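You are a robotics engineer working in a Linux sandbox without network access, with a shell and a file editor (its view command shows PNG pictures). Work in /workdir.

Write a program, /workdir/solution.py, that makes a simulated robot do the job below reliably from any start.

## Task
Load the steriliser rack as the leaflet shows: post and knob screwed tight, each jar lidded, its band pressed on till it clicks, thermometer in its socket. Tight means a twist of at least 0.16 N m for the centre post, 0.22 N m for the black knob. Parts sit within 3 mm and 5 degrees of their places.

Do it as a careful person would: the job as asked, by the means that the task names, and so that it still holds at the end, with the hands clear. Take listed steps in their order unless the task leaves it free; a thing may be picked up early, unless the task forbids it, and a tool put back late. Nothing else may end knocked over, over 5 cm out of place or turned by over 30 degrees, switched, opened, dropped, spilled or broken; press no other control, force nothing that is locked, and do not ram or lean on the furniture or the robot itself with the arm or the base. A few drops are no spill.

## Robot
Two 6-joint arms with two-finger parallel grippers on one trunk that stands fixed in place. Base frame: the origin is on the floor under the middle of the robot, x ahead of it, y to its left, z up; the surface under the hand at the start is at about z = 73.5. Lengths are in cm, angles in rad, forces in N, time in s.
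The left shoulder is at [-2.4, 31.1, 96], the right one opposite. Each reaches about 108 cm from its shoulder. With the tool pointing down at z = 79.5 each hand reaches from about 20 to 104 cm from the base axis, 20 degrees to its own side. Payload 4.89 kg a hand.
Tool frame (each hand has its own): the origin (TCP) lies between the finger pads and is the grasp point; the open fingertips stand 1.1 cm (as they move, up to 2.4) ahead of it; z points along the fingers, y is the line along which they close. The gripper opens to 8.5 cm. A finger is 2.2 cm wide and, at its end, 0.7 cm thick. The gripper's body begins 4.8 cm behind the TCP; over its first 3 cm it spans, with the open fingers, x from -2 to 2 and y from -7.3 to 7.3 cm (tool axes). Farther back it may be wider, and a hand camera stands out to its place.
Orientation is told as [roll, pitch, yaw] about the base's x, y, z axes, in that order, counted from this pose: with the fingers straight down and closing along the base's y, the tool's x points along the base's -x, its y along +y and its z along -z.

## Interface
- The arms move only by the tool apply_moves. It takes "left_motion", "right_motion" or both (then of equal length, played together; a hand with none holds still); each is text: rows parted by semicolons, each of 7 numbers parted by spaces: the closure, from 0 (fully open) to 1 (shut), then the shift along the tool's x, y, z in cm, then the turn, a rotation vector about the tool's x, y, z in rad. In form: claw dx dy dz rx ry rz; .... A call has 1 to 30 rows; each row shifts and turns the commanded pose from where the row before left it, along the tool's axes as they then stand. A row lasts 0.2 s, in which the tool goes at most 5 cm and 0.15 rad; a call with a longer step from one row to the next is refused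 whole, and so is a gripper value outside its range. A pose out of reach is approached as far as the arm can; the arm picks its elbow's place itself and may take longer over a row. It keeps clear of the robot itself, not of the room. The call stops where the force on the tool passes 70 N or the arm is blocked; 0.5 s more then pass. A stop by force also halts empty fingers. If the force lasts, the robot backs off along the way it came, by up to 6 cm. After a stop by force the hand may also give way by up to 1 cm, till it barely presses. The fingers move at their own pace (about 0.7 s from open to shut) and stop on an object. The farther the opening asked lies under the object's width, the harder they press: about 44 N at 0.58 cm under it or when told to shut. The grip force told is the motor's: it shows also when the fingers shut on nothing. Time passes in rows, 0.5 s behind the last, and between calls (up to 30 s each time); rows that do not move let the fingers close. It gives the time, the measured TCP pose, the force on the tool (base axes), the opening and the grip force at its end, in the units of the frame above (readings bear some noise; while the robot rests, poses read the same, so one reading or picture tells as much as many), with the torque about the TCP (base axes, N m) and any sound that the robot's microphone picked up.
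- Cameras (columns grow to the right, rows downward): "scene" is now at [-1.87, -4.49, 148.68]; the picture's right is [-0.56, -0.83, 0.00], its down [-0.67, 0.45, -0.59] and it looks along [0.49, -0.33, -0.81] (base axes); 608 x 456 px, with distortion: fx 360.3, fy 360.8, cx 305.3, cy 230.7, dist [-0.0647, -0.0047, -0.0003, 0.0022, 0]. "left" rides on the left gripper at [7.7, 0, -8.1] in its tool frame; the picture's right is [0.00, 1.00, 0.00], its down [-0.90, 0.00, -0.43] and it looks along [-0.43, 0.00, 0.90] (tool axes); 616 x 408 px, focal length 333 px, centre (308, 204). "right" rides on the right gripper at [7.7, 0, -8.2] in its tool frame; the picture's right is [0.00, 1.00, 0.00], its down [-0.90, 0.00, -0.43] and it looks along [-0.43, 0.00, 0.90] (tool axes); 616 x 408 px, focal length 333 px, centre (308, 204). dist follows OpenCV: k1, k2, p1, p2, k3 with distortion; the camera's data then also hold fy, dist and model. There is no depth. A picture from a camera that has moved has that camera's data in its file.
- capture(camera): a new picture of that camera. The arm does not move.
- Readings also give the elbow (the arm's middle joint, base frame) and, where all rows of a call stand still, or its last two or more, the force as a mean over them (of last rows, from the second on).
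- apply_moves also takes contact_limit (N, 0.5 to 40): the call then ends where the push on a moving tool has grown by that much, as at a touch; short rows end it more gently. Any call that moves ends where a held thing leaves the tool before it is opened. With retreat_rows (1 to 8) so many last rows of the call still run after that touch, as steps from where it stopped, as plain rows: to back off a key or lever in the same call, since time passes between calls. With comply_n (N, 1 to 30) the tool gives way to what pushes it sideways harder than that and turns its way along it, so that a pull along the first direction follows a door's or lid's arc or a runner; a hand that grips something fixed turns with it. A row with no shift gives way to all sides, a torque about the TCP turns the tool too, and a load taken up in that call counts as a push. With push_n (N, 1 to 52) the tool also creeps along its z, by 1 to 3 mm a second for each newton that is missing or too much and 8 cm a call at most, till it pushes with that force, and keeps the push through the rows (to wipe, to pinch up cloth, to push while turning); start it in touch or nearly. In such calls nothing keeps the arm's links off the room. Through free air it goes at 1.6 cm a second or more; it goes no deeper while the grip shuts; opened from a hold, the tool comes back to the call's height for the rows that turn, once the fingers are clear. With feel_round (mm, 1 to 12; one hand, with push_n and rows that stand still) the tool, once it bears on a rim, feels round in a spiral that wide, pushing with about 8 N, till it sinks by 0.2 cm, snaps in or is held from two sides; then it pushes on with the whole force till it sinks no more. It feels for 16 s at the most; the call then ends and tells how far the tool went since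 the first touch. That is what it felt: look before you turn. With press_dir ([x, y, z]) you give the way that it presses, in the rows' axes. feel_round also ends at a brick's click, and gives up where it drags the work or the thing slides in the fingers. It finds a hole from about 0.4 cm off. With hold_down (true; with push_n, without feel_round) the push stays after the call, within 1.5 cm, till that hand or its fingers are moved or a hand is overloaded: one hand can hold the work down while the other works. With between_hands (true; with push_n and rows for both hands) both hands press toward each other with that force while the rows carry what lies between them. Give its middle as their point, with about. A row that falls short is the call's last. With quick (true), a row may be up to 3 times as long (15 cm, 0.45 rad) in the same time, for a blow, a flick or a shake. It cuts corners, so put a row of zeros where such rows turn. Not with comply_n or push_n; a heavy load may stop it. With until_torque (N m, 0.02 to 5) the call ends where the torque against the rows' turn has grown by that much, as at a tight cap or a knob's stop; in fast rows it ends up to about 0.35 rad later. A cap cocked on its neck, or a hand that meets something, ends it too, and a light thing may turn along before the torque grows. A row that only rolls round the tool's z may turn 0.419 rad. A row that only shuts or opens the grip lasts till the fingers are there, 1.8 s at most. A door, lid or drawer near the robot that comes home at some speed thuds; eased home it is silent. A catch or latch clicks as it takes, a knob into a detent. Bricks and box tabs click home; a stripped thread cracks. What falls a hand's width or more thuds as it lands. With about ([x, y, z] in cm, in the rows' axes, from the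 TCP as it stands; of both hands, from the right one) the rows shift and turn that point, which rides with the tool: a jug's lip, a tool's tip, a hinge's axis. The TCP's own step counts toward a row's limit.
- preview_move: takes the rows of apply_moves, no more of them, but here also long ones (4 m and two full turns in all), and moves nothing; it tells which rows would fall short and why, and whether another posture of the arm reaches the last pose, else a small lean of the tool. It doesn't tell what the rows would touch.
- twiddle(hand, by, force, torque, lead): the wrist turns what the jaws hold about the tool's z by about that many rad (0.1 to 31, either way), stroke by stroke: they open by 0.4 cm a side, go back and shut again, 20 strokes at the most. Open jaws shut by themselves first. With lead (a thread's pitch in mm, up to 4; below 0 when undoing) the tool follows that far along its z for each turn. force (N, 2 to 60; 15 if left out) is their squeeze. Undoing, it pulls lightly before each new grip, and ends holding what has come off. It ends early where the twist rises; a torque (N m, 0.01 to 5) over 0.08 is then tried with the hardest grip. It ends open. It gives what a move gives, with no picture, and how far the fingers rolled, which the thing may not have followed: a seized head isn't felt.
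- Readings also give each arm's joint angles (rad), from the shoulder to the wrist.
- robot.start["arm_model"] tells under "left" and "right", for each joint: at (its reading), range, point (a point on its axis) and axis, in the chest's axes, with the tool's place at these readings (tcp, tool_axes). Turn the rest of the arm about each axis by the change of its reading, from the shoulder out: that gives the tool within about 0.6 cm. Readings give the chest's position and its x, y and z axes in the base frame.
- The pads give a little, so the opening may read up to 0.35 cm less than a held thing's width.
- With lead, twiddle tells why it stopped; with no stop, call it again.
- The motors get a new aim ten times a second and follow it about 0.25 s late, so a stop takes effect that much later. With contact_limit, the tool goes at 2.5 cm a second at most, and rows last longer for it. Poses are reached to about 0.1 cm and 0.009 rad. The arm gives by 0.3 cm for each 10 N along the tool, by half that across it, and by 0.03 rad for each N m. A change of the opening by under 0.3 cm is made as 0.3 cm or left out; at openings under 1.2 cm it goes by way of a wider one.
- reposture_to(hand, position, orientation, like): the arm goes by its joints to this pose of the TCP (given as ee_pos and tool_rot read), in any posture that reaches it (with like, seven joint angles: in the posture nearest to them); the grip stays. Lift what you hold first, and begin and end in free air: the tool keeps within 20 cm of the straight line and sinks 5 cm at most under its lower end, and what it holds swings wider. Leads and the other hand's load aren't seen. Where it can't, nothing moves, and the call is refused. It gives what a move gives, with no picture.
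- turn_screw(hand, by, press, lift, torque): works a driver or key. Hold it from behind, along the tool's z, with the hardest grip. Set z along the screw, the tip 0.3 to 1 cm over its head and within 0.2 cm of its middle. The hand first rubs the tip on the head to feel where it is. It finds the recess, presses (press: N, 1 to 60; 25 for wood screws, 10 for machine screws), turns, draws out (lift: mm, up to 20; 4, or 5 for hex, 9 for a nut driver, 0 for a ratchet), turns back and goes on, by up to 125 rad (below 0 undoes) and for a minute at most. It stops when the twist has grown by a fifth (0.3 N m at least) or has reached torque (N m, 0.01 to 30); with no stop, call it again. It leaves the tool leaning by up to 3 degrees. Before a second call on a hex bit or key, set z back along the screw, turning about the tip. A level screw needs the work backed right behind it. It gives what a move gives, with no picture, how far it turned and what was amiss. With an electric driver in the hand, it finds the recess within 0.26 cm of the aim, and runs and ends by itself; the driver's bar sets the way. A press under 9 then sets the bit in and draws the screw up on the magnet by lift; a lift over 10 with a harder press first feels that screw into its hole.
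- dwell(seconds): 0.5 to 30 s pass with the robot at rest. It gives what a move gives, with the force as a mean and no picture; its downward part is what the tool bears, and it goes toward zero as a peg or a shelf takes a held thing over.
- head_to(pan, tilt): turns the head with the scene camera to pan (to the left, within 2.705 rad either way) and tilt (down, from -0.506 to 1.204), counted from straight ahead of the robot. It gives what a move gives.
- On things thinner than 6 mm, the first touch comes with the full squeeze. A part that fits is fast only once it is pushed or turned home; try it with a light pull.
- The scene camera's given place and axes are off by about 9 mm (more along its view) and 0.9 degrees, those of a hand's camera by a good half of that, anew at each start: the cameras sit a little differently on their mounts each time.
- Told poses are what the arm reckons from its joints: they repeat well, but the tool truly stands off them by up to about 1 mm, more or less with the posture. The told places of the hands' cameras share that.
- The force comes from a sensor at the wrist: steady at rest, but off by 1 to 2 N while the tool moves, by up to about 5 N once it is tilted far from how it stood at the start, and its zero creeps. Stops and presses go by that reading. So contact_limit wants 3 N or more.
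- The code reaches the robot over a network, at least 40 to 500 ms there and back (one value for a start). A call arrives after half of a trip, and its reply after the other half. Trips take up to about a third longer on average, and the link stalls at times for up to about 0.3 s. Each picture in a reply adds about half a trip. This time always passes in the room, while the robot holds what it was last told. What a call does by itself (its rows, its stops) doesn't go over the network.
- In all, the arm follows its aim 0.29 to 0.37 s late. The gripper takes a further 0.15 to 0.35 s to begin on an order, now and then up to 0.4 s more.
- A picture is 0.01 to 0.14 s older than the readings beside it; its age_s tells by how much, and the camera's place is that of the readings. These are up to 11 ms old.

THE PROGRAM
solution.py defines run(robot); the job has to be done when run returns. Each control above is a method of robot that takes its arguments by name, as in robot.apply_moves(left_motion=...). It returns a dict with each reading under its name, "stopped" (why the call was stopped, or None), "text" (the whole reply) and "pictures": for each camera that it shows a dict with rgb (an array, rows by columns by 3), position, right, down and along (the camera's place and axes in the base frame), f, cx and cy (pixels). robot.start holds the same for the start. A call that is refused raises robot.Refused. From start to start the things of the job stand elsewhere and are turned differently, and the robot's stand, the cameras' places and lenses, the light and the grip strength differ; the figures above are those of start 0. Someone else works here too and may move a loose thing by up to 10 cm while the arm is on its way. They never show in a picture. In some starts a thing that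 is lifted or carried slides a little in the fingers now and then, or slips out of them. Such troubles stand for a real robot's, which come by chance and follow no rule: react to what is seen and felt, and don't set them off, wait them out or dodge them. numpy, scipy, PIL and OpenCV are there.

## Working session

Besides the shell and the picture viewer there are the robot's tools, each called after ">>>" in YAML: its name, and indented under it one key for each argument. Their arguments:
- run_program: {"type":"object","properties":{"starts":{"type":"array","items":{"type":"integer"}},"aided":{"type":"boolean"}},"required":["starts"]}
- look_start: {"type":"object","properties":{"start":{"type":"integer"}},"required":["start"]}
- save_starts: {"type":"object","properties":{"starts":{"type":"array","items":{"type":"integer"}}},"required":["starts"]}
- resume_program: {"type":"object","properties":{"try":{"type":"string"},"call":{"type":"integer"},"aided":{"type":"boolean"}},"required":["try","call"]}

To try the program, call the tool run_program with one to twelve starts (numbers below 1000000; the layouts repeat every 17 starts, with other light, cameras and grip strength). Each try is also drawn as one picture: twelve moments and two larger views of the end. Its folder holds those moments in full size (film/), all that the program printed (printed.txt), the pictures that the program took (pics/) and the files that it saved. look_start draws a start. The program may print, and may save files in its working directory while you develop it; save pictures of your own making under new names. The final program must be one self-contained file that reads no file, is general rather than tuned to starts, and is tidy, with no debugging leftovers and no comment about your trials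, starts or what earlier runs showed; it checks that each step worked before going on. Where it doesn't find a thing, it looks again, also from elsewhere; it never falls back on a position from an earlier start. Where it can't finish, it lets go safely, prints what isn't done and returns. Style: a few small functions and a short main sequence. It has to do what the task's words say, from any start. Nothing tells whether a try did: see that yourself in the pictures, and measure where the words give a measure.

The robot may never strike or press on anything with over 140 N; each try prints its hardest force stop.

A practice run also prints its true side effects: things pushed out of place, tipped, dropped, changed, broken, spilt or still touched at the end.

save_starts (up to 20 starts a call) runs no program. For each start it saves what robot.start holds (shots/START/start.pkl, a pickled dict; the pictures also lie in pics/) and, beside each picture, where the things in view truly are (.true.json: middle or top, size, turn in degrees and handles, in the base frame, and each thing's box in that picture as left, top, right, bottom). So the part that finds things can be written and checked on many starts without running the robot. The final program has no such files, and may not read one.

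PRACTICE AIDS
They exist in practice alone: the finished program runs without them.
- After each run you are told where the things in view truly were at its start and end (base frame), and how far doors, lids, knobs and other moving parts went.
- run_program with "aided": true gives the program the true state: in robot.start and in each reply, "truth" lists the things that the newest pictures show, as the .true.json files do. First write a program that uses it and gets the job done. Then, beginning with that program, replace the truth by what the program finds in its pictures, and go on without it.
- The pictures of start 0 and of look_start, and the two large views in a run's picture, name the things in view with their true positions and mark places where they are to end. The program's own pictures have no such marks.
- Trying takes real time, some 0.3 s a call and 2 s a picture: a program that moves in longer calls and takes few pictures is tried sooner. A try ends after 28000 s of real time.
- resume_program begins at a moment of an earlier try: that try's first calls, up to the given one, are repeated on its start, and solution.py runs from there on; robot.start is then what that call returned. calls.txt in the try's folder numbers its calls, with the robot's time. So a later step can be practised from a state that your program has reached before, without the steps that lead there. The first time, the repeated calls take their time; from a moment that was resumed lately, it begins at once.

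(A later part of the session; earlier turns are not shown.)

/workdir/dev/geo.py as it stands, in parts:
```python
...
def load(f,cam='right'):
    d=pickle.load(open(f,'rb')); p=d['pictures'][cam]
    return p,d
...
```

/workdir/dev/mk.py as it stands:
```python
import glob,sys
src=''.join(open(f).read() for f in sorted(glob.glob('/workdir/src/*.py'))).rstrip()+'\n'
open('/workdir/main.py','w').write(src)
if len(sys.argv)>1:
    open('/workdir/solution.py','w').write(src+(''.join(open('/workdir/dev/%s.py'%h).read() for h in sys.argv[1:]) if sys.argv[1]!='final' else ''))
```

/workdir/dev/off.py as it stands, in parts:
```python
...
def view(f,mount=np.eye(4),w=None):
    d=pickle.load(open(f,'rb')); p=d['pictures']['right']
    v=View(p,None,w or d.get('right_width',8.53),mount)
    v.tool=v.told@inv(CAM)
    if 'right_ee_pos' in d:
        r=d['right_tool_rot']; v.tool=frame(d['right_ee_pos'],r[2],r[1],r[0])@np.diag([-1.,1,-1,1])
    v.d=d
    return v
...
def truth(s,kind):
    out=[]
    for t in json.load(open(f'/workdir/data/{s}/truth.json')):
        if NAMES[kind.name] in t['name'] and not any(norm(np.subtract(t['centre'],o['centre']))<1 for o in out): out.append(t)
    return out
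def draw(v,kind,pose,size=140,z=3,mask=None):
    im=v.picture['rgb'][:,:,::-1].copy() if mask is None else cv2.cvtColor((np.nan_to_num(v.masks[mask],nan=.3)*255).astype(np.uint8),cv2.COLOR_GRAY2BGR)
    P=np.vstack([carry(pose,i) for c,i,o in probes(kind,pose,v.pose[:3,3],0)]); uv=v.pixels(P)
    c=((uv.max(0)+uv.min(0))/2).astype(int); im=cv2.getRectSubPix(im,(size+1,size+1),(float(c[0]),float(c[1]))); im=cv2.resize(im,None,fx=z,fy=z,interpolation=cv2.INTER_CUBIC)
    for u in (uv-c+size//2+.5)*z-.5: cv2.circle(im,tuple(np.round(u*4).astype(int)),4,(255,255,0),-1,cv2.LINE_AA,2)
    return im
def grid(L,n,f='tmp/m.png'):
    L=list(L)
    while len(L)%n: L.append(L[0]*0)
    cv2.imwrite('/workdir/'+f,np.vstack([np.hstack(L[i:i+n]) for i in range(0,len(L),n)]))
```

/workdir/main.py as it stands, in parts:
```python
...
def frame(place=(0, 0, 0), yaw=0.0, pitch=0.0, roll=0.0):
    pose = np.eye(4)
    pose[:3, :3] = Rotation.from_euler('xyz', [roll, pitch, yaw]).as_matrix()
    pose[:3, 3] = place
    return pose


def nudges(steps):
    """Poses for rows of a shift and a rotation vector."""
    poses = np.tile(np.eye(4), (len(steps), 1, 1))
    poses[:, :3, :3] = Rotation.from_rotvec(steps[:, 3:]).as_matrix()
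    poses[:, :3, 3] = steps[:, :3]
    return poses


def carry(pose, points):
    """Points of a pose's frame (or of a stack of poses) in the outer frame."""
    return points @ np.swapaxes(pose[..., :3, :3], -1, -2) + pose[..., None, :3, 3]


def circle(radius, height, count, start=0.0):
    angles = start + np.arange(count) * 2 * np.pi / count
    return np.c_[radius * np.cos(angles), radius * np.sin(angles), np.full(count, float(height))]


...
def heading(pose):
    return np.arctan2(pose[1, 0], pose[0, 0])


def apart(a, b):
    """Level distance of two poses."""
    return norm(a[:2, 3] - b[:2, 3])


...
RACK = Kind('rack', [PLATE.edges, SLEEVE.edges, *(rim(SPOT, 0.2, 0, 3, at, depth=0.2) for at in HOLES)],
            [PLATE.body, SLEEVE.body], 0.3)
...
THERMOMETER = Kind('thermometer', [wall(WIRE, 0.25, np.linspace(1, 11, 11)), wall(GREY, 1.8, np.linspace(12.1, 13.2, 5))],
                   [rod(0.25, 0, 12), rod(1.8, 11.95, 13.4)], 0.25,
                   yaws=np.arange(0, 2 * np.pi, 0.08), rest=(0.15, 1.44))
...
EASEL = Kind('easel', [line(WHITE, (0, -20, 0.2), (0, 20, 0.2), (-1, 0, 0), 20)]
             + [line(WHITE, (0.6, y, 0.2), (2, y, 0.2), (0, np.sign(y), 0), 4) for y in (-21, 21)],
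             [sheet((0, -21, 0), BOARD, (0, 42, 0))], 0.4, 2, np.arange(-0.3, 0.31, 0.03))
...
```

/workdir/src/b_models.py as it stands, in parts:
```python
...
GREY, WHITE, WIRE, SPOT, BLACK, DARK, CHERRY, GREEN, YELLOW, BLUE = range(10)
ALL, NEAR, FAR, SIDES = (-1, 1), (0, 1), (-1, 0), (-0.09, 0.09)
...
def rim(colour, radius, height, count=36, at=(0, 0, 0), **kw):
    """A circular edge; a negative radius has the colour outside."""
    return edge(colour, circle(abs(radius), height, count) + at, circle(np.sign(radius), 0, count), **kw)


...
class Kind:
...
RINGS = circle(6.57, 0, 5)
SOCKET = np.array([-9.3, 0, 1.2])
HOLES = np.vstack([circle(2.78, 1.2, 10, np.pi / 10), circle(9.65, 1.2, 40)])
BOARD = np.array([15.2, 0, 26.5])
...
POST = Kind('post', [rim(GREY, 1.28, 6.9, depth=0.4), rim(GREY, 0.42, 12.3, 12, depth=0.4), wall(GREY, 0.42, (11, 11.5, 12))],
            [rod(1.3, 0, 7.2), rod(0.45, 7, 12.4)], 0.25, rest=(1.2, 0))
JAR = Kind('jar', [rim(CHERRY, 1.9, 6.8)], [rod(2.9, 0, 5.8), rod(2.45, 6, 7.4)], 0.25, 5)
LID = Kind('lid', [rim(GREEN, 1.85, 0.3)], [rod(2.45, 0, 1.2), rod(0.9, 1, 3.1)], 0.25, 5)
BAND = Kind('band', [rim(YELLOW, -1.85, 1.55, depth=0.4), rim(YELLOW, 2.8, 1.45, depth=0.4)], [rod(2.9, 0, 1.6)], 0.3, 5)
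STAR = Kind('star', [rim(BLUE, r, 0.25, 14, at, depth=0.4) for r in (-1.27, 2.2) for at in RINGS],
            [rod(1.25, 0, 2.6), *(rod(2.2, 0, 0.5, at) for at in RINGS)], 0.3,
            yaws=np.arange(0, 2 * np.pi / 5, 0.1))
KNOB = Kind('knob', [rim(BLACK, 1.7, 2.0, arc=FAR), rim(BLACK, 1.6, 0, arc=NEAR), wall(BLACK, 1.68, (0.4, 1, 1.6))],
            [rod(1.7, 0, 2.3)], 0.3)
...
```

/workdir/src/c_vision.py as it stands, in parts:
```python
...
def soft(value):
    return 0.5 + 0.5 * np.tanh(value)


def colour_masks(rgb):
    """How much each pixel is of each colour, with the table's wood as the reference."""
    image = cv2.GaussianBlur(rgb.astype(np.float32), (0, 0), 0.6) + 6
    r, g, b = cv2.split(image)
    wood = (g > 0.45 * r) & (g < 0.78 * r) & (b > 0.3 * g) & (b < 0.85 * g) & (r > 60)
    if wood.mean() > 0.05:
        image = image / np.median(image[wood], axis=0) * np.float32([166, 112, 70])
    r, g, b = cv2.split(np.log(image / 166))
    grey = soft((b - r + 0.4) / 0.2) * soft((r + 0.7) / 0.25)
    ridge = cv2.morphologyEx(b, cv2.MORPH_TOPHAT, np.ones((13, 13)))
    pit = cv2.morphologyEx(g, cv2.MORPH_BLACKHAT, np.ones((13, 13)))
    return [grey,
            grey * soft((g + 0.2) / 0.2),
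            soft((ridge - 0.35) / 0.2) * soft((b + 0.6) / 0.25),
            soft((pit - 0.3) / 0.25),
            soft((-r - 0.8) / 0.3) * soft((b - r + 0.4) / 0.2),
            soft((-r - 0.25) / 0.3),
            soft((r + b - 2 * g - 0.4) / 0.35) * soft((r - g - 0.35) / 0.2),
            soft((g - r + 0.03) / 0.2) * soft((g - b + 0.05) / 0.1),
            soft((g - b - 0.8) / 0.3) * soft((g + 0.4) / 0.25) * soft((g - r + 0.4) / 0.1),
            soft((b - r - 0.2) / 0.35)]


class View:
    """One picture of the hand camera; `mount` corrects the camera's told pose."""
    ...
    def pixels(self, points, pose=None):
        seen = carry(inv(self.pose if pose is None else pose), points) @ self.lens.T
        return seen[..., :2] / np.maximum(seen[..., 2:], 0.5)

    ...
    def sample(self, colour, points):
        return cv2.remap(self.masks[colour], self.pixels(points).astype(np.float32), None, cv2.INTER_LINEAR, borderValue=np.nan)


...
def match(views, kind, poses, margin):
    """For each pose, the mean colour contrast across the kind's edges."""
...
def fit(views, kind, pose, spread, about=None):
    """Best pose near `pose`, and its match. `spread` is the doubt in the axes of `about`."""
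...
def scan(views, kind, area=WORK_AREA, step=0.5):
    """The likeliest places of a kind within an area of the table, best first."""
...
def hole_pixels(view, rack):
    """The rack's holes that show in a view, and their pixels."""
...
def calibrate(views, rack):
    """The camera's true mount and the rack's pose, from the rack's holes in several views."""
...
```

```bash
cd /workdir && python - <<'E'
import sys,os; sys.path.insert(0,'dev')
from off import *
import glob
cals=pickle.load(open('tmp/cals.pkl','rb')); out={}
for s in range(17):
    m,rk=cals[s]; t=truth(s,RACK)[0]
    V=[view(f'data/{s}/rack{i}.pkl') for i in range(5)]
    X=[view(f) for f in sorted(glob.glob(f'data/{s}/*.pkl')) if 'rack' not in f]
    X=[v for v in X if len(list(hole_pixels(View(v.picture,v.tool,v.width,m),rk)))>10]
    m2,rk2=calibrate(V+X,rk); out[s]=(m2,rk2)
    f=lambda rk,m:((rk[:3,3]-[*t['centre'][:2],73.5]).round(2).tolist(),'dyaw %.1f'%((np.degrees(heading(rk))-t['yaw']-90+180)%360-180),m[:3,3].round(2).tolist(),Rotation.from_matrix(m[:3,:3]).as_rotvec().round(3).tolist())
    print(s,len(X),*f(rk,m),'|',*f(rk2,m2))
pickle.dump(out,open('tmp/cals.pkl','wb'))
E
```

```text
0 11 [-0.17, 0.16, 0.04] dyaw -0.6 [-0.24, -0.01, 0.56] [-0.001, -0.001, 0.005] | [-0.17, 0.16, 0.06] dyaw -0.1 [-0.23, 0.01, 0.47] [-0.001, -0.001, -0.005]
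1 8 [0.17, 0.02, 0.08] dyaw 0.1 [0.21, 0.25, 1.6] [-0.002, -0.001, -0.003] | [0.17, 0.02, 0.05] dyaw -0.3 [0.21, 0.22, 1.55] [-0.003, -0.001, 0.003]
2 5 [0.2, 0.02, 0.1] dyaw -0.8 [0.52, 0.26, 0.39] [-0.003, 0.0, 0.019] | [0.2, 0.03, 0.07] dyaw 0.1 [0.38, 0.28, 0.37] [-0.002, 0.005, 0.004]
3 10 [-0.13, 0.01, 0.12] dyaw -0.1 [-0.25, 0.27, 0.74] [0.005, 0.006, 0.003] | [-0.13, 0.01, 0.1] dyaw -0.1 [-0.26, 0.32, 0.67] [0.007, 0.006, 0.003]
4 7 [0.15, 0.1, 0.03] dyaw 0.9 [0.14, 0.56, -0.37] [0.001, 0.005, -0.008] | [0.15, 0.1, 0.03] dyaw 0.0 [0.25, 0.57, -0.47] [0.001, 0.001, 0.006]
5 4 [0.19, -0.08, 0.15] dyaw -1.2 [0.16, 0.1, 0.47] [0.002, -0.0, 0.019] | [0.19, -0.08, 0.16] dyaw -0.3 [-0.02, 0.17, 0.43] [0.004, 0.006, 0.004]
6 14 [0.19, 0.12, 0.04] dyaw 0.1 [0.08, -0.56, 0.23] [0.002, 0.004, 0.006] | [0.2, 0.12, 0.06] dyaw 0.1 [0.08, -0.46, 0.11] [0.005, 0.004, 0.006]
7 11 [-0.1, -0.15, 0.08] dyaw -0.4 [0.06, 0.44, 0.43] [-0.003, 0.01, -0.003] | [-0.09, -0.15, 0.09] dyaw -0.4 [0.04, 0.44, 0.32] [-0.003, 0.011, -0.003]
8 9 [-0.13, -0.04, 0.07] dyaw 0.5 [-0.18, 0.22, -0.96] [0.005, -0.012, -0.013] | [-0.13, -0.03, 0.06] dyaw 0.0 [-0.09, 0.22, -1.06] [0.005, -0.016, -0.005]
9 9 [-0.06, -0.0, 0.07] dyaw -0.2 [0.27, 0.05, 1.33] [-0.002, -0.009, 0.003] | [-0.04, -0.01, 0.1] dyaw 0.0 [0.2, 0.05, 1.23] [-0.003, -0.007, -0.001]
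10 11 [-0.19, 0.04, 0.11] dyaw 0.5 [0.11, -0.19, 0.2] [-0.006, 0.015, -0.019] | [-0.18, 0.03, 0.12] dyaw -0.0 [0.13, -0.18, 0.09] [-0.006, 0.015, -0.011]
11 11 [-0.05, 0.1, 0.13] dyaw 0.7 [-0.44, -0.16, 0.28] [0.007, -0.0, -0.01] | [-0.05, 0.09, 0.13] dyaw 0.3 [-0.46, -0.05, 0.16] [0.01, 0.0, -0.004]
12 9 [0.11, 0.1, 0.03] dyaw -0.0 [-0.11, -0.07, -0.4] [0.003, -0.003, 0.012] | [0.12, 0.1, 0.05] dyaw 0.4 [-0.18, 0.05, -0.51] [0.007, -0.001, 0.005]
13 8 [0.07, 0.16, 0.02] dyaw -0.2 [-0.12, -0.48, -0.67] [-0.005, 0.005, 0.002] | [0.07, 0.16, 0.06] dyaw -0.2 [-0.12, -0.44, -0.8] [-0.004, 0.005, 0.0]
14 11 [0.04, -0.15, 0.1] dyaw -0.4 [-0.87, 0.5, 0.0] [0.003, -0.003, 0.014] | [0.05, -0.16, 0.11] dyaw 0.0 [-0.93, 0.59, -0.12] [0.006, -0.001, 0.006]
15 1 [-0.02, 0.13, 0.13] dyaw -0.1 [0.15, -0.08, -0.29] [0.004, -0.005, -0.003] | [-0.02, 0.13, 0.15] dyaw 0.2 [-0.01, 0.02, -0.34] [0.007, 0.0, -0.007]
16 8 [0.1, 0.11, 0.08] dyaw -0.2 [0.18, -0.36, 0.45] [0.001, -0.008, -0.0] | [0.11, 0.11, 0.09] dyaw 0.0 [0.09, -0.35, 0.33] [0.001, -0.005, -0.003]
```

```bash
cd /workdir && python - <<'E'
import sys,os; sys.path.insert(0,'dev')
from off import *
import glob
cals=pickle.load(open('tmp/cals.pkl','rb')); R=[]
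for s in range(17):
    m,rk=cals[s]
    X=[view(f,m) for f in sorted(glob.glob(f'data/{s}/*.pkl'))]
    H=[np.reshape(list(hole_pixels(v,rk)),(-1,5)) for v in X]; X,H=zip(*[(v,h) for v,h in zip(X,H) if len(h)>10])
    def mis(x):
        mm=m@nudges(x[None,:6])[0]; p=rk@frame(x[6:9],x[9]); o=[]
        for v,h in zip(X,H):
            P=h[:,:3].copy(); big=norm(P[:,:2],axis=1)>5; P[big,:2]*=1+x[10]; P[~big,:2]*=1+x[11]
            o.append(v.pixels(carry(p,P),v.told@mm)-h[:,3:])
        return np.vstack(o).ravel()
    r=least_squares(mis,np.zeros(12),loss='soft_l1',f_scale=.3); R.append([9.65*(1+r.x[10]),2.78*(1+r.x[11]),rk[2,3]+r.x[8],r.x[2],np.median(abs(r.fun))])
print(np.round(R,3)); print(np.median(R,0))
E
cat > dev/t_scan.py <<'E'
import sys,os; sys.path.insert(0,'dev')
from off import *
cals=pickle.load(open('tmp/cals.pkl','rb'))
kinds=[getattr(M,k) for k in sys.argv[1].split(',')]
for kind in kinds:
  print('==',kind.name)
  for s in range(17):
    m,rk=cals[s]; t0=time.time()
    S=[view(f'data/{s}/survey{i}.pkl',m) for i in range(6) if os.path.exists(f'data/{s}/survey{i}.pkl')]
    T=truth(s,kind); o=[]
    for p,sc in scan(S,kind):
        c=p[:3,3]+(p[:3,2]*6.7 if kind is THERMOMETER else p[:3,0]*9.65 if kind is EASEL else 0)
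        d=min([norm(c[:2]-t['centre'][:2]) for t in T]+[99])
        o.append('%.2f%s'%(sc,'*%.1f'%d if d<1.5 else '(%d,%d)'%(c[0],c[1])))
    print(s,len(T),' '.join(o),'%.1fs'%(time.time()-t0))
E
python dev/t_scan.py JAR,LID,BAND,KNOB,POST
```

```text
[[ 9.6860e+00  2.7910e+00  7.3562e+01 -2.8000e-02  1.6700e-01]
 [ 9.7090e+00  2.7990e+00  7.3579e+01 -1.1800e-01  1.3900e-01]
 [ 9.7070e+00  2.7950e+00  7.3609e+01 -1.7200e-01  1.3200e-01]
 [ 9.7000e+00  2.7960e+00  7.3625e+01 -7.4000e-02  1.1600e-01]
 [ 9.7060e+00  2.7950e+00  7.3538e+01 -8.6000e-02  1.2600e-01]
 [ 9.7060e+00  2.8000e+00  7.3658e+01 -1.2900e-01  1.3300e-01]
 [ 9.6980e+00  2.7940e+00  7.3573e+01 -5.1000e-02  1.4000e-01]
 [ 9.7000e+00  2.7930e+00  7.3569e+01 -2.9000e-02  1.3400e-01]
 [ 9.7030e+00  2.7980e+00  7.3565e+01 -6.1000e-02  1.2300e-01]
 [ 9.6990e+00  2.7950e+00  7.3561e+01 -1.8000e-02  1.3200e-01]
 [ 9.6990e+00  2.7930e+00  7.3591e+01 -1.6000e-02  1.3100e-01]
 [ 9.7010e+00  2.7960e+00  7.3615e+01 -3.4000e-02  1.0700e-01]
 [ 9.6990e+00  2.7970e+00  7.3546e+01 -4.9000e-02  1.1800e-01]
 [ 9.6940e+00  2.7950e+00  7.3552e+01 -2.6000e-02  1.2900e-01]
 [ 9.7020e+00  2.7970e+00  7.3607e+01 -5.0000e-02  1.0900e-01]
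 [ 9.7040e+00  2.8000e+00  7.3631e+01 -1.1600e-01  1.1900e-01]
 [ 9.7020e+00  2.7970e+00  7.3581e+01 -3.4000e-02  1.2800e-01]]
[ 9.70071921e+00  2.79550332e+00  7.35786858e+01 -4.99031556e-02
  1.28957660e-01]
== jar
0 5 0.67*0.4 0.61*0.6 0.48*0.3 0.40*0.4 0.33*0.2 0.12(52,3) 0.10(47,-24) 0.09(71,-25) 0.1s
1 5 0.62*0.6 0.61*0.1 0.59*0.1 0.49*0.3 0.49*0.1 0.09(82,-35) 0.06(72,-80) 0.04(72,-71) 0.2s
2 5 0.62*0.0 0.61*0.0 0.56*0.3 0.55*0.3 0.33*0.6 0.08(80,-36) 0.08(71,-39) 0.07(66,-85) 0.2s
3 5 0.64*0.5 0.62*0.2 0.58*0.4 0.52*0.4 0.49*0.0 0.30(89,-79) 0.20(37,-41) 0.14(90,-67) 0.2s
4 5 0.69*0.1 0.62*0.1 0.59*0.2 0.55*0.2 0.55*0.2 0.30(90,-76) 0.19(29,-9) 0.13(92,-68) 0.2s
5 5 0.59*0.2 0.54*0.1 0.53*0.4 0.48*0.2 0.38*0.3 0.14(32,-7) 0.14(69,-38) 0.11(61,-36) 0.2s
6 5 0.62*0.2 0.54*0.1 0.51*0.2 0.49*0.2 0.46*0.3 0.07(68,-82) 0.06(78,-33) 0.05(50,-114) 0.2s
7 5 0.74*0.2 0.73*0.4 0.55*0.0 0.53*0.1 0.49*0.1 0.31(89,-79) 0.14(47,-9) 0.14(90,-67) 0.2s
8 5 0.77*0.3 0.74*0.4 0.64*0.2 0.64*0.2 0.58*0.1 0.30(89,-79) 0.15(90,-67) 0.12(90,-57) 0.2s
9 5 0.65*0.2 0.52*0.3 0.47*0.3 0.44*0.3 0.37*0.4 0.09(82,-35) 0.05(70,-78) 0.04(62,-109) 0.2s
10 5 0.59*0.1 0.54*0.3 0.54*0.2 0.50*0.2 0.39*0.2 0.10(72,-80) 0.05(70,3) 0.04(61,-15) 0.1s
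11 5 0.67*0.2 0.56*0.1 0.55*0.3 0.55*0.5 0.53*0.1 0.28(89,-79) 0.10(90,-67) 0.08(73,-26) 0.2s
12 5 0.76*0.1 0.62*0.1 0.60*0.1 0.55*0.3 0.46*0.3 0.31(89,-79) 0.15(91,-67) 0.14(89,-64) 0.2s
13 5 0.69*0.3 0.68*0.2 0.68*0.2 0.50*0.1 0.45*0.6 0.07(42,-8) 0.06(78,-33) 0.06(67,-81) 0.2s
14 5 0.79*0.1 0.57*0.1 0.54*0.4 0.50*0.5 0.41*0.2 0.31(89,-82) 0.15(37,-46) 0.11(36,-35) 0.2s
15 5 0.63*0.1 0.63*0.5 0.56*0.3 0.50*0.2 0.49*0.4 0.29(89,-79) 0.13(34,-9) 0.09(90,-67) 0.2s
16 5 0.72*0.2 0.72*0.1 0.68*0.3 0.52*0.1 0.43*0.4 0.28(89,-88) 0.13(33,-48) 0.07(73,-36) 0.2s
== lid
0 5 0.85*0.3 0.80*0.2 0.77*0.5 0.76*0.2 0.74*0.4 0.24(72,-45) 0.18(72,-50) 0.17(57,-108) 0.1s
1 5 0.82*0.0 0.81*0.1 0.79*0.1 0.77*0.3 0.77*0.3 0.21(83,-89) 0.19(71,-59) 0.18(69,-107) 0.2s
2 5 0.83*0.3 0.83*0.4 0.81*0.2 0.74*0.4 0.73*0.1 0.22(78,-55) 0.18(78,-30) 0.16(22,-10) 0.2s
3 5 0.82*0.2 0.81*0.1 0.79*0.5 0.78*0.5 0.76*0.2 0.22(73,-84) 0.20(73,-45) 0.17(67,-72) 0.2s
4 5 0.85*0.1 0.82*0.1 0.81*0.1 0.80*0.3 0.80*0.1 0.24(73,-45) 0.23(73,-84) 0.21(63,-102) 0.2s
5 5 0.86*0.0 0.83*0.4 0.81*0.3 0.79*0.0 0.77*0.1 0.22(78,-89) 0.22(78,-50) 0.17(22,-10) 0.2s
6 5 0.85*0.1 0.82*0.2 0.82*0.2 0.79*0.1 0.75*0.4 0.24(78,-50) 0.23(78,-89) 0.18(78,-72) 0.2s
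7 5 0.82*0.1 0.80*0.4 0.79*0.6 0.76*0.2 0.71*0.3 0.20(73,-84) 0.18(62,-102) 0.18(73,-45) 0.2s
8 5 0.79*0.5 0.78*0.6 0.78*0.2 0.77*0.2 0.73*0.4 0.19(72,-84) 0.18(16,-44) 0.17(72,-45) 0.2s
9 5 0.79*0.1 0.77*0.2 0.77*0.5 0.73*0.2 0.66*0.2 0.17(82,-50) 0.16(83,-89) 0.16(83,-41) 0.2s
10 5 0.78*0.0 0.77*0.3 0.76*0.1 0.75*0.3 0.69*0.4 0.21(82,-50) 0.19(26,-13) 0.18(21,6) 0.1s
11 5 0.83*0.3 0.82*0.1 0.79*0.2 0.72*0.2 0.70*0.1 0.18(73,-84) 0.18(73,-45) 0.18(67,-69) 0.2s
12 5 0.81*0.0 0.79*0.2 0.78*0.0 0.72*0.2 0.70*0.1 0.20(17,-44) 0.19(73,-84) 0.18(17,-50) 0.2s
13 5 0.77*0.2 0.76*0.1 0.76*0.3 0.71*0.4 0.69*0.3 0.23(78,-50) 0.22(78,-89) 0.17(78,-28) 0.2s
14 5 0.87*0.5 0.82*0.4 0.81*0.4 0.79*0.3 0.79*0.6 0.22(73,-50) 0.21(73,-89) 0.19(89,-50) 0.2s
15 5 0.79*0.0 0.78*0.2 0.73*0.1 0.72*0.3 0.71*0.3 0.17(73,-84) 0.17(73,-45) 0.16(38,-88) 0.2s
16 5 0.83*0.2 0.81*0.1 0.79*0.3 0.68*0.1 0.52*0.1 0.18(73,-55) 0.18(62,-68) 0.15(73,-94) 0.2s
== band
0 5 0.71*0.2 0.61*0.4 0.55*0.6 0.53*0.4 0.48*0.2 0.13(61,6) 0.13(66,4) 0.12(58,-86) 0.2s
1 3 0.76(58,-91) 0.72*0.1 0.68*0.1 0.62(54,7) 0.60*0.1 0.14(58,6) 0.12(64,-65) 0.12(58,-96) 0.3s
2 5 0.68*0.1 0.68*0.4 0.62*0.0 0.61*0.5 0.54*0.1 0.13(66,1) 0.12(65,-71) 0.11(35,-87) 0.3s
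3 5 0.72*0.1 0.70*0.1 0.69*0.2 0.68*0.2 0.64*0.1 0.13(65,-84) 0.11(56,-60) 0.11(46,-66) 0.3s
4 5 0.82*0.1 0.76*0.1 0.65*0.2 0.58*0.3 0.47*0.2 0.13(60,-58) 0.13(57,-91) 0.13(31,-80) 0.3s
5 5 0.67*0.2 0.65*0.1 0.54*0.5 0.54*0.1 0.50*0.3 0.14(57,-72) 0.13(58,3) 0.11(51,-63) 0.3s
6 3 0.70(65,-94) 0.67*0.1 0.61*0.3 0.55*0.4 0.49(49,7) 0.13(62,-66) 0.12(51,3) 0.12(61,-72) 0.3s
7 5 0.69*0.3 0.65*0.1 0.54*0.2 0.53*0.2 0.52*0.2 0.13(52,9) 0.12(33,-77) 0.12(57,-90) 0.3s
8 5 0.71*0.2 0.69*0.3 0.67*0.2 0.63*0.3 0.35*0.5 0.13(38,-72) 0.12(63,-90) 0.12(47,-62) 0.3s
9 5 0.59*0.4 0.54*0.1 0.52*0.1 0.49*0.2 0.47*0.1 0.15(61,6) 0.11(68,-95) 0.10(71,-88) 0.3s
10 5 0.65*0.1 0.50*0.4 0.47*0.3 0.42*0.4 0.39*0.2 0.12(67,-94) 0.09(69,4) 0.08(70,-65) 0.2s
11 5 0.69*0.1 0.68*0.2 0.60*0.1 0.55*0.3 0.55*0.2 0.13(59,-72) 0.12(47,3) 0.12(55,-63) 0.3s
12 5 0.62*0.1 0.62*0.4 0.62*0.2 0.48*0.5 0.37*0.3 0.13(58,-58) 0.13(36,-84) 0.12(49,-58) 0.3s
13 3 0.63*0.4 0.57*0.5 0.52(32,-93) 0.48*0.4 0.43(73,5) 0.13(31,-89) 0.12(70,-84) 0.12(71,1) 0.3s
14 5 0.77*0.2 0.74*0.1 0.72*0.0 0.64*0.3 0.45*0.1 0.13(54,-63) 0.13(43,-89) 0.12(49,-71) 0.3s
15 5 0.63*0.4 0.56*0.2 0.46*0.3 0.44*0.2 0.44*0.4 0.12(52,10) 0.11(37,-70) 0.10(54,-93) 0.3s
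16 5 0.63*0.2 0.57*0.3 0.48*0.2 0.47*0.1 0.45*0.1 0.13(54,-71) 0.11(58,-65) 0.10(50,-75) 0.3s
== knob
0 1 0.44*0.1 0.36(61,-7) 0.23(78,-6) 0.19(74,-27) 0.4s
1 0 0.56(71,-59) 0.32(69,-12) 0.24(84,-31) 0.23(88,-12) 0.6s
2 1 0.32(61,-17) 0.29*1.0 0.25(81,-32) 0.24(22,-1) 0.6s
3 1 0.44*0.4 0.37(59,-8) 0.22(83,-13) 0.16(76,-6) 0.6s
4 0 0.47(46,-62) 0.33(59,-8) 0.19(81,-25) 0.16(57,-13) 0.7s
5 1 0.43*0.2 0.33(60,-11) 0.24(79,-31) 0.22(22,-1) 0.7s
6 0 0.43(54,-60) 0.31(64,-13) 0.23(79,-30) 0.19(82,-11) 0.7s
7 1 0.54*0.3 0.37(59,-8) 0.22(83,-13) 0.16(81,-26) 0.6s
8 1 0.39(60,-6) 0.31*0.4 0.16(17,-11) 0.14(81,-26) 0.6s
9 0 0.38(62,-82) 0.32(69,-12) 0.24(87,-12) 0.17(26,-3) 0.6s
10 1 0.53*0.1 0.28(65,-13) 0.18(27,-13) 0.17(26,-2) 0.4s
11 1 0.49*0.2 0.44(58,-4) 0.21(83,-13) 0.19(57,0) 0.6s
12 0 0.49(66,-55) 0.41(58,-5) 0.17(83,-13) 0.14(17,0) 0.7s
13 0 0.52(69,-64) 0.32(64,-12) 0.23(93,-55) 0.21(79,-30) 0.7s
14 0 0.37(55,-10) 0.35(35,-78) 0.21(74,-31) 0.14(77,-12) 0.6s
15 0 0.35(58,-8) 0.34(38,-88) 0.16(83,-13) 0.16(17,0) 0.7s
16 1 0.51*0.4 0.35(56,-12) 0.15(18,0) 0.15(86,-30) 0.7s
== post
0 1 0.58*0.4 0.38(66,-42) 0.35(62,-98) 0.33(48,-14) 0.4s
1 1 0.45*0.3 0.38(58,4) 0.35(28,-22) 0.31(81,-12) 0.6s
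2 1 0.61*0.4 0.48(42,-10) 0.32(27,-9) 0.32(68,-27) 0.6s
3 1 0.68*0.2 0.38(57,-7) 0.34(61,-12) 0.33(28,8) 0.6s
4 1 0.71*0.3 0.43(32,-3) 0.42(70,-6) 0.41(61,-6) 0.6s
5 1 0.59*0.4 0.40(61,-6) 0.37(36,-2) 0.33(28,-22) 0.6s
6 1 0.50*0.4 0.40(58,-11) 0.36(28,-22) 0.36(61,-11) 0.6s
7 1 0.68*0.3 0.38(58,-8) 0.37(54,7) 0.37(70,-5) 0.6s
8 1 0.62*0.4 0.47(59,-3) 0.45(60,-6) 0.36(27,7) 0.6s
9 1 0.52*0.1 0.35(62,-12) 0.35(68,-7) 0.33(68,-13) 0.6s
10 1 0.39*0.1 0.37(68,-77) 0.36(31,-15) 0.33(68,-67) 0.4s
11 1 0.62*0.4 0.44(58,-4) 0.37(54,-4) 0.37(66,-5) 0.6s
12 1 0.48*0.5 0.48(60,-5) 0.44(39,-85) 0.36(55,-3) 0.6s
13 1 0.51*0.5 0.49(64,-7) 0.44(28,-23) 0.34(64,-16) 0.6s
14 1 0.68*0.1 0.32(70,-27) 0.31(59,-10) 0.31(70,-11) 0.6s
15 1 0.60*0.3 0.35(55,-7) 0.34(41,-88) 0.33(73,-8) 0.6s
16 1 0.53*0.4 0.41(63,-68) 0.39(57,-7) 0.35(53,-9) 0.6s
```

```bash
cd /workdir && python - <<'E'
s=open('src/b_models.py').read()
s=s.replace("circle(2.78, 1.2, 10, np.pi / 10), circle(9.65, 1.2, 40)","circle(2.8, 1.2, 10, np.pi / 10), circle(9.7, 1.2, 40)")
open('src/b_models.py','w').write(s)
s=open('src/c_vision.py').read()
s=s.replace("    grey = soft((b - r + 0.4) / 0.2) * soft((r + 0.7) / 0.25)\n","    neutral = soft((b - r + 0.4) / 0.2) * soft((r - b + 0.4) / 0.12)\n    grey = neutral * soft((r + 0.7) / 0.25)\n")
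s=s.replace("soft((-r - 0.8) / 0.3) * soft((b - r + 0.4) / 0.2),","neutral * soft((-r - 0.5) / 0.35),")
s=s.replace("soft((ridge - 0.35) / 0.2) * soft((b + 0.6) / 0.25),","grey * soft((ridge - 0.3) / 0.2),")
open('src/c_vision.py','w').write(s)
E
python dev/mk.py; cat > dev/recal.py <<'E'
import sys,os; sys.path.insert(0,'dev')
from off import *
import glob
cals=pickle.load(open('tmp/cals.pkl','rb')); out={}
for s in range(17):
    m,rk=cals[s]
    X=[view(f) for f in sorted(glob.glob(f'data/{s}/*.pkl'))]
    X=[v for v in X if len(list(hole_pixels(View(v.picture,v.tool,v.width,m),rk)))>10]
    out[s]=calibrate(X,rk)
pickle.dump(out,open('tmp/cals.pkl','wb'))
E
python dev/recal.py; python dev/t_scan.py KNOB,POST,STAR,THERMOMETER,BLOCK,EASEL
```

```text
== knob
0 1 0.43*0.1 0.18(74,-28) 0.17(79,-5) 0.17(37,-52) 0.5s
1 0 0.66(71,-59) 0.26(84,-31) 0.21(27,1) 0.20(87,-12) 0.7s
2 1 0.34*1.0 0.27(81,-32) 0.26(79,-36) 0.22(82,-17) 0.7s
3 1 0.50*0.3 0.25(83,-13) 0.21(74,-26) 0.17(92,-2) 0.7s
4 0 0.55(46,-62) 0.21(74,-26) 0.20(81,-25) 0.17(92,-2) 0.7s
5 1 0.49*0.2 0.31(79,-31) 0.21(22,-1) 0.19(70,-93) 0.7s
6 0 0.56(54,-60) 0.28(79,-30) 0.19(22,-1) 0.19(82,-11) 0.6s
7 1 0.63*0.3 0.25(83,-13) 0.21(74,-26) 0.18(91,-2) 0.6s
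8 1 0.42*0.4 0.24(74,-26) 0.17(28,-58) 0.17(91,-2) 0.6s
9 0 0.48(62,-82) 0.27(59,-94) 0.23(84,-32) 0.23(87,-12) 0.7s
10 1 0.63*0.1 0.30(27,-13) 0.20(74,-46) 0.18(43,-45) 0.4s
11 1 0.56*0.2 0.28(83,-14) 0.20(74,-26) 0.18(56,-93) 0.7s
12 0 0.58(66,-55) 0.23(83,-14) 0.21(74,-26) 0.19(62,-72) 0.7s
13 0 0.60(69,-64) 0.26(79,-30) 0.25(93,-55) 0.19(22,-1) 0.7s
14 0 0.47(35,-78) 0.25(74,-31) 0.25(54,-94) 0.22(64,-91) 0.7s
15 0 0.44(38,-88) 0.25(74,-26) 0.21(83,-13) 0.21(26,-56) 0.7s
16 1 0.58*0.1 0.22(74,-37) 0.20(50,-105) 0.18(92,-7) 0.7s
== post
0 1 0.59*0.4 0.39(66,-42) 0.37(63,-11) 0.35(62,-98) 0.4s
1 1 0.45*0.3 0.39(58,5) 0.36(28,-22) 0.35(70,-12) 0.6s
2 1 0.61*0.4 0.47(42,-10) 0.34(68,-27) 0.31(27,-9) 0.6s
3 1 0.67*0.2 0.34(28,8) 0.33(57,-7) 0.32(73,-6) 0.6s
4 1 0.70*0.3 0.43(70,-6) 0.43(32,-3) 0.36(37,-21) 0.5s
5 1 0.58*0.4 0.37(36,-2) 0.36(60,-7) 0.34(28,-22) 0.6s
6 1 0.49*0.4 0.38(58,-11) 0.37(28,-22) 0.35(41,-5) 0.6s
7 1 0.67*0.3 0.38(54,7) 0.36(70,-5) 0.32(61,-7) 0.6s
8 1 0.60*0.4 0.49(60,-6) 0.35(73,-7) 0.35(27,7) 0.6s
9 1 0.52*0.1 0.33(71,-7) 0.33(67,-10) 0.32(75,-51) 0.6s
10 1 0.39*0.1 0.37(31,-15) 0.37(68,-77) 0.36(64,-13) 0.4s
11 1 0.62*0.4 0.36(55,-4) 0.35(58,-4) 0.35(66,-5) 0.6s
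12 1 0.47*0.5 0.44(39,-85) 0.35(55,-3) 0.35(70,-6) 0.6s
13 1 0.50*0.5 0.45(64,-7) 0.44(28,-23) 0.33(27,-63) 0.6s
14 1 0.67*0.1 0.35(56,-25) 0.34(70,-29) 0.32(70,-11) 0.6s
15 1 0.59*0.3 0.38(59,-6) 0.34(56,-7) 0.32(73,-8) 0.6s
16 1 0.52*0.4 0.40(63,-68) 0.40(57,-7) 0.34(70,-7) 0.6s
== star
0 1 0.89*0.3 0.44(59,-3) 0.40(63,3) 0.38(57,-7) 4.4s
1 1 0.84*0.6 0.51(80,-12) 0.48(73,-2) 0.45(68,-8) 6.4s
2 1 0.83*0.7 0.39(63,-7) 0.39(71,-16) 0.38(59,-13) 6.5s
3 1 0.88*0.6 0.50(58,-3) 0.43(62,2) 0.41(70,-7) 6.4s
4 1 0.89*0.6 0.53(58,-3) 0.51(63,2) 0.43(51,-1) 6.3s
5 1 0.89*0.5 0.50(64,-1) 0.46(59,-7) 0.45(52,-4) 6.3s
6 1 0.81*0.4 0.44(67,-2) 0.40(75,-12) 0.39(63,-8) 6.4s
7 1 0.88*0.6 0.50(62,2) 0.49(58,-3) 0.42(51,-1) 6.3s
8 1 0.92*0.7 0.46(57,4) 0.44(61,-2) 0.41(61,-9) 6.4s
9 1 0.85*0.6 0.50(80,-12) 0.49(72,-2) 0.44(68,-8) 6.5s
10 1 0.92*0.8 0.38(56,-8) 0.36(61,-14) 0.35(67,-2) 4.4s
11 1 0.86*0.7 0.42(65,4) 0.42(58,0) 0.41(62,-3) 6.6s
12 1 0.91*0.5 0.48(57,0) 0.48(62,5) 0.46(61,-2) 6.6s
13 1 0.69*0.4 0.44(67,-2) 0.40(55,-6) 0.39(63,-8) 6.3s
14 1 0.90*0.3 0.48(54,1) 0.43(62,-18) 0.43(59,-10) 6.0s
15 1 0.75*0.4 0.49(61,2) 0.46(56,-4) 0.42(68,-7) 6.4s
16 1 0.82*0.8 0.47(55,-7) 0.45(59,-1) 0.43(47,-4) 6.0s
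== thermometer
0 1 0.77*1.0 0.58(55,-104) 0.50(51,-108) 0.48(58,-104) 5.4s
1 1 0.78*0.6 0.43(71,-110) 0.42(82,-13) 0.39*0.2 8.2s
2 1 0.70*0.5 0.47*1.2 0.40(77,-18) 0.38(68,-114) 8.4s
3 1 0.76*0.7 0.49(50,-85) 0.42(56,-94) 0.41(55,-29) 8.5s
4 1 0.81*0.3 0.51(76,-106) 0.46(76,-105) 0.46(53,-66) 8.7s
5 1 0.55*0.7 0.43(39,13) 0.42(39,13) 0.41(58,-104) 8.5s
6 1 0.47*0.8 0.42(44,-56) 0.41(26,7) 0.40(28,9) 8.3s
7 1 0.76*0.1 0.53*0.3 0.39(71,-3) 0.38(72,-9) 8.3s
8 1 0.83*0.5 0.54*0.8 0.43(59,-114) 0.40(88,-68) 8.4s
9 1 0.57*0.4 0.43(82,-14) 0.37(77,-49) 0.35(81,-11) 8.4s
10 1 0.59*0.1 0.42(74,-48) 0.40(56,-104) 0.40*1.4 5.7s
11 1 0.75*0.1 0.42(59,-113) 0.42(56,-97) 0.40*1.0 8.4s
12 1 0.51*0.1 0.42*0.7 0.41(59,-114) 0.41(75,-105) 8.4s
13 1 0.84*0.2 0.44*0.2 0.41(77,-14) 0.39(53,13) 8.6s
14 1 0.77*0.4 0.43(60,-62) 0.43(54,-99) 0.41(60,-115) 8.6s
15 1 0.47(65,-70) 0.45*0.7 0.38(72,-8) 0.35(71,-4) 8.7s
16 1 0.51*0.7 0.36(72,-17) 0.35(35,-58) 0.34(71,-16) 8.4s
== block
0 0 0.30(80,-25) 0.28(79,-41) 0.28(71,-6) 0.28(64,-11) 5.4s
1 0 0.30(79,-15) 0.30(88,-12) 0.27(83,-4) 0.26(89,-8) 8.0s
2 1 0.35(84,-51) 0.34(82,-31) 0.32(85,-13) 0.30(80,-19) 7.9s
3 1 0.29(79,-41) 0.29(75,-5) 0.29(93,-62) 0.26(79,-4) 8.0s
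4 0 0.37(93,-63) 0.34(80,-4) 0.29(79,-41) 0.27(70,-6) 8.0s
5 1 0.36(84,-46) 0.35(80,-10) 0.32(85,-9) 0.31(93,-63) 8.0s
6 0 0.32(80,-9) 0.31(85,-15) 0.29(85,-9) 0.27(81,-15) 8.0s
7 1 0.31(69,-4) 0.31(79,-4) 0.30(75,-5) 0.30(79,-11) 7.9s
8 1 0.31(79,-7) 0.31(75,-5) 0.30(79,-41) 0.30(79,-4) 7.8s
9 0 0.37(88,-8) 0.33(86,-14) 0.31(81,-5) 0.29(79,-15) 8.2s
10 0 0.31(70,-34) 0.28(63,-14) 0.27(72,-77) 0.26(68,-43) 5.4s
11 1 0.32(79,-41) 0.28(57,0) 0.28(93,-63) 0.26(77,-25) 8.7s
12 0 0.33(80,-41) 0.28(93,-63) 0.26(83,-62) 0.25(80,-4) 9.4s
13 0 0.29(84,-7) 0.28(80,-6) 0.27(84,-15) 0.26(93,-63) 9.4s
14 1 0.33(79,-13) 0.29(72,-4) 0.28(79,-28) 0.26(80,-46) 9.3s
15 1 0.28(79,-41) 0.27(93,-63) 0.27(83,-70) 0.27(83,-62) 9.0s
16 1 0.30(80,-51) 0.30(80,-19) 0.26(84,-80) 0.26(80,-37) 8.9s
== easel
0 1 0.95(80,-64) 0.86*0.7 0.76(80,-36) 0.70(80,-55) 0.68(80,-49) 1.5s
1 0 0.96(91,-70) 0.77(91,-21) 0.71(91,-50) 0.66(91,-54) 0.61(91,-35) 2.4s
2 1 0.93(86,-75) 0.77*0.6 0.57(86,-55) 0.55(86,-51) 0.55(86,-47) 2.4s
3 2 0.95*0.2 0.81*0.5 0.62(81,-49) 0.62(81,-41) 0.62(81,-72) 2.3s
4 0 0.97(81,-65) 0.88(81,-16) 0.75(81,-10) 0.74(81,-7) 0.68(81,-49) 2.1s
5 2 0.96*0.2 0.81*0.1 0.73(86,-77) 0.65(86,-50) 0.65(86,-7) 2.2s
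6 0 0.95(86,-70) 0.83(86,-21) 0.76(86,-76) 0.66(86,-49) 0.66(86,-46) 2.3s
7 1 0.97(80,-65) 0.83*0.5 0.64(81,-5) 0.61(81,-48) 0.61(81,-39) 2.2s
8 1 0.97(80,-65) 0.83*0.5 0.67(81,-10) 0.66(81,-5) 0.61(80,-48) 2.2s
9 0 0.90(90,-70) 0.81(91,-22) 0.67(91,-50) 0.61(91,-36) 0.60(91,-79) 2.2s
10 0 0.86(90,-70) 0.74(91,-22) 0.70(91,-37) 0.61(90,-61) 0.58(91,-50) 1.4s
11 1 0.95(81,-65) 0.82*0.5 0.63(81,-49) 0.61(81,-41) 0.61(81,-5) 2.2s
12 0 0.98(81,-65) 0.85(81,-16) 0.64(81,-43) 0.63(81,-36) 0.63(81,-48) 2.2s
13 0 0.91(86,-70) 0.82(86,-21) 0.67(86,-74) 0.67(86,-48) 0.66(86,-78) 2.3s
14 2 0.95*0.2 0.84*0.1 0.67(81,-46) 0.63(81,-35) 0.63(81,-79) 2.2s
15 2 0.88*0.2 0.79*0.5 0.60(81,-43) 0.60(81,-5) 0.59(81,-36) 2.3s
16 1 0.88(81,-75) 0.76*0.1 0.60(81,-40) 0.60(81,-36) 0.57(81,-48) 2.3s
```

```bash
cd /workdir
cat > dev/t_dim.py <<'E'
import sys,os,glob; sys.path.insert(0,'dev')
from off import *
cals=pickle.load(open('tmp/cals.pkl','rb'))
def off(s): return cals[s][1][:2,3]-truth(s,RACK)[0]['centre'][:2]
def dims(kind,colour,radii,files,z0,h0,at=[(0,0,0)],arc=ALL):
    res={}
    for s in range(0,17,2):
        m,rk=cals[s]; V=[view(f,m) for f in sorted(glob.glob(f'data/{s}/*.pkl'))]
        T=truth(s,kind)
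        if not T: continue
        t=sorted(T,key=lambda t:t['centre'][1])[0 if kind is not JAR else 0]
        if t['tilt']>3: continue
        p=frame([*(t['centre'][:2]+off(s)),rk[2,3]+z0])
        if kind is STAR: p=fit(V[-5:],STAR,scan(V[-7:],STAR,(p[0,3]-3,p[0,3]+3,p[1,3]-3,p[1,3]+3))[0][0],(.4,.4,0,0,0,.05))[0]; p[2,3]=rk[2,3]
        V=[v for v in V if norm(v.pose[:3,3]-p[:3,3])<48 and np.isfinite(v.sample(0,p[None,None,:3,3]+[0,0,h0])).all()]
        for r in radii:
            k=Kind('x',[rim(colour,r,h0,at=a,depth=.4,arc=arc) for a in at],[np.zeros((1,3))],0)
            q,_=fit(V,k,p,(.15,.15,.2,0,0,0)); res.setdefault(r,[]).append([match(V,k,q[None],.08)[0],q[2,3]-p[2,3]+h0,apart(p,q)])
    for r,x in res.items(): print(kind.name,r,np.median(x,0).round(2),np.std(x,0).round(2))
dims(JAR,CHERRY,[1.8,1.9,2.0,2.1],'cherries',0,6.8)
dims(LID,GREEN,[1.7,1.8,1.9,2.0],'lid',0,.3)
dims(BAND,YELLOW,[-1.75,-1.85,-1.95,2.7,2.8,2.9],'band',0,1.5)
dims(STAR,BLUE,[-1.1,-1.2,-1.3,2.1,2.2,2.3],'star',0,.25,RINGS)
dims(POST,GREY,[1.2,1.3,1.4],'post',1.2,6.9)
dims(KNOB,BLACK,[1.6,1.7,1.8],'knob',0,2.0,arc=FAR)
dims(KNOB,BLACK,[1.5,1.6,1.7],'knob',0,0,arc=NEAR)
E
python dev/t_dim.py
```

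```text
jar 1.8 [0.17 7.02 0.14] [0.04 0.3  0.13]
jar 1.9 [0.21 7.3  0.07] [0.04 0.19 0.05]
jar 2.0 [0.19 7.41 0.08] [0.03 0.31 0.13]
jar 2.1 [0.14 6.33 0.17] [0.04 0.71 0.25]
lid 1.7 [0.24 0.82 0.22] [0.03 0.19 0.05]
lid 1.8 [0.4  0.8  0.04] [0.06 0.07 0.03]
lid 1.9 [0.44 0.76 0.04] [0.05 0.05 0.02]
lid 2.0 [0.25 0.64 0.12] [0.04 0.18 0.06]
band -1.75 [0.4  1.61 0.07] [0.12 0.15 0.04]
band -1.85 [0.35 1.48 0.08] [0.06 0.09 0.05]
band -1.95 [0.24 1.6  0.1 ] [0.04 0.25 0.07]
band 2.7 [0.36 1.37 0.13] [0.04 0.06 0.06]
band 2.8 [0.28 1.38 0.13] [0.04 0.09 0.07]
band 2.9 [0.2  1.28 0.3 ] [0.03 0.14 0.1 ]
star -1.1 [0.32 0.43 0.16] [0.04 0.13 0.05]
star -1.2 [0.65 0.25 0.06] [0.04 0.07 0.02]
star -1.3 [0.44 0.19 0.05] [0.02 0.04 0.02]
star 2.1 [0.34 0.52 0.17] [0.06 0.19 0.04]
star 2.2 [0.59 0.29 0.06] [0.05 0.08 0.02]
star 2.3 [0.46 0.18 0.05] [0.05 0.05 0.02]
post 1.2 [0.3  6.81 0.06] [0.04 0.06 0.04]
post 1.3 [0.36 6.93 0.03] [0.05 0.04 0.02]
post 1.4 [0.17 7.   0.08] [0.03 0.07 0.05]
knob 1.6 [0.31 1.68 0.09] [0.03 0.64 0.07]
knob 1.7 [0.28 1.72 0.17] [0.02 0.66 0.1 ]
knob 1.8 [0.26 1.74 0.29] [0.03 0.71 0.13]
knob 1.5 [0.19 1.   0.17] [0.05 0.44 0.09]
knob 1.6 [0.14 0.99 0.22] [0.03 0.45 0.12]
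knob 1.7 [0.14 0.74 0.38] [0.02 0.44 0.43]
```

```bash
cd /workdir && python - <<'E'
import sys,os,glob; sys.path.insert(0,'dev')
from off import *
cals=pickle.load(open('tmp/cals.pkl','rb'))
def off(s): return cals[s][1][:2,3]-truth(s,RACK)[0]['centre'][:2]
L=[]
for s in [3,7,10,11]:
    m,rk=cals[s]
    t=truth(s,KNOB)[0]; p=frame([*(t['centre'][:2]+off(s)),rk[2,3]])
    v=view(f'data/{s}/knob1.pkl',m); L+=[draw(v,KNOB,p,60,5),draw(v,KNOB,p,60,5,BLACK)]
    t=sorted(truth(s,JAR),key=lambda t:t['centre'][1])[0]; p=frame([*(t['centre'][:2]+off(s)),rk[2,3]])
    v=view(f'data/{s}/cherries0.pkl',m); L+=[cv2.resize(draw(v,JAR,p,120,3,k),(305,305)) for k in (None,CHERRY)]
    t=sorted(truth(s,BAND),key=lambda t:t['centre'][1])[0]; p=frame([*(t['centre'][:2]+off(s)),rk[2,3]])
    v=view(f'data/{s}/band0.pkl',m); L+=[cv2.resize(draw(v,BAND,p,80,4,k),(305,305)) for k in (None,YELLOW)]
grid(L,6)
E
```

```text
(no output)
```

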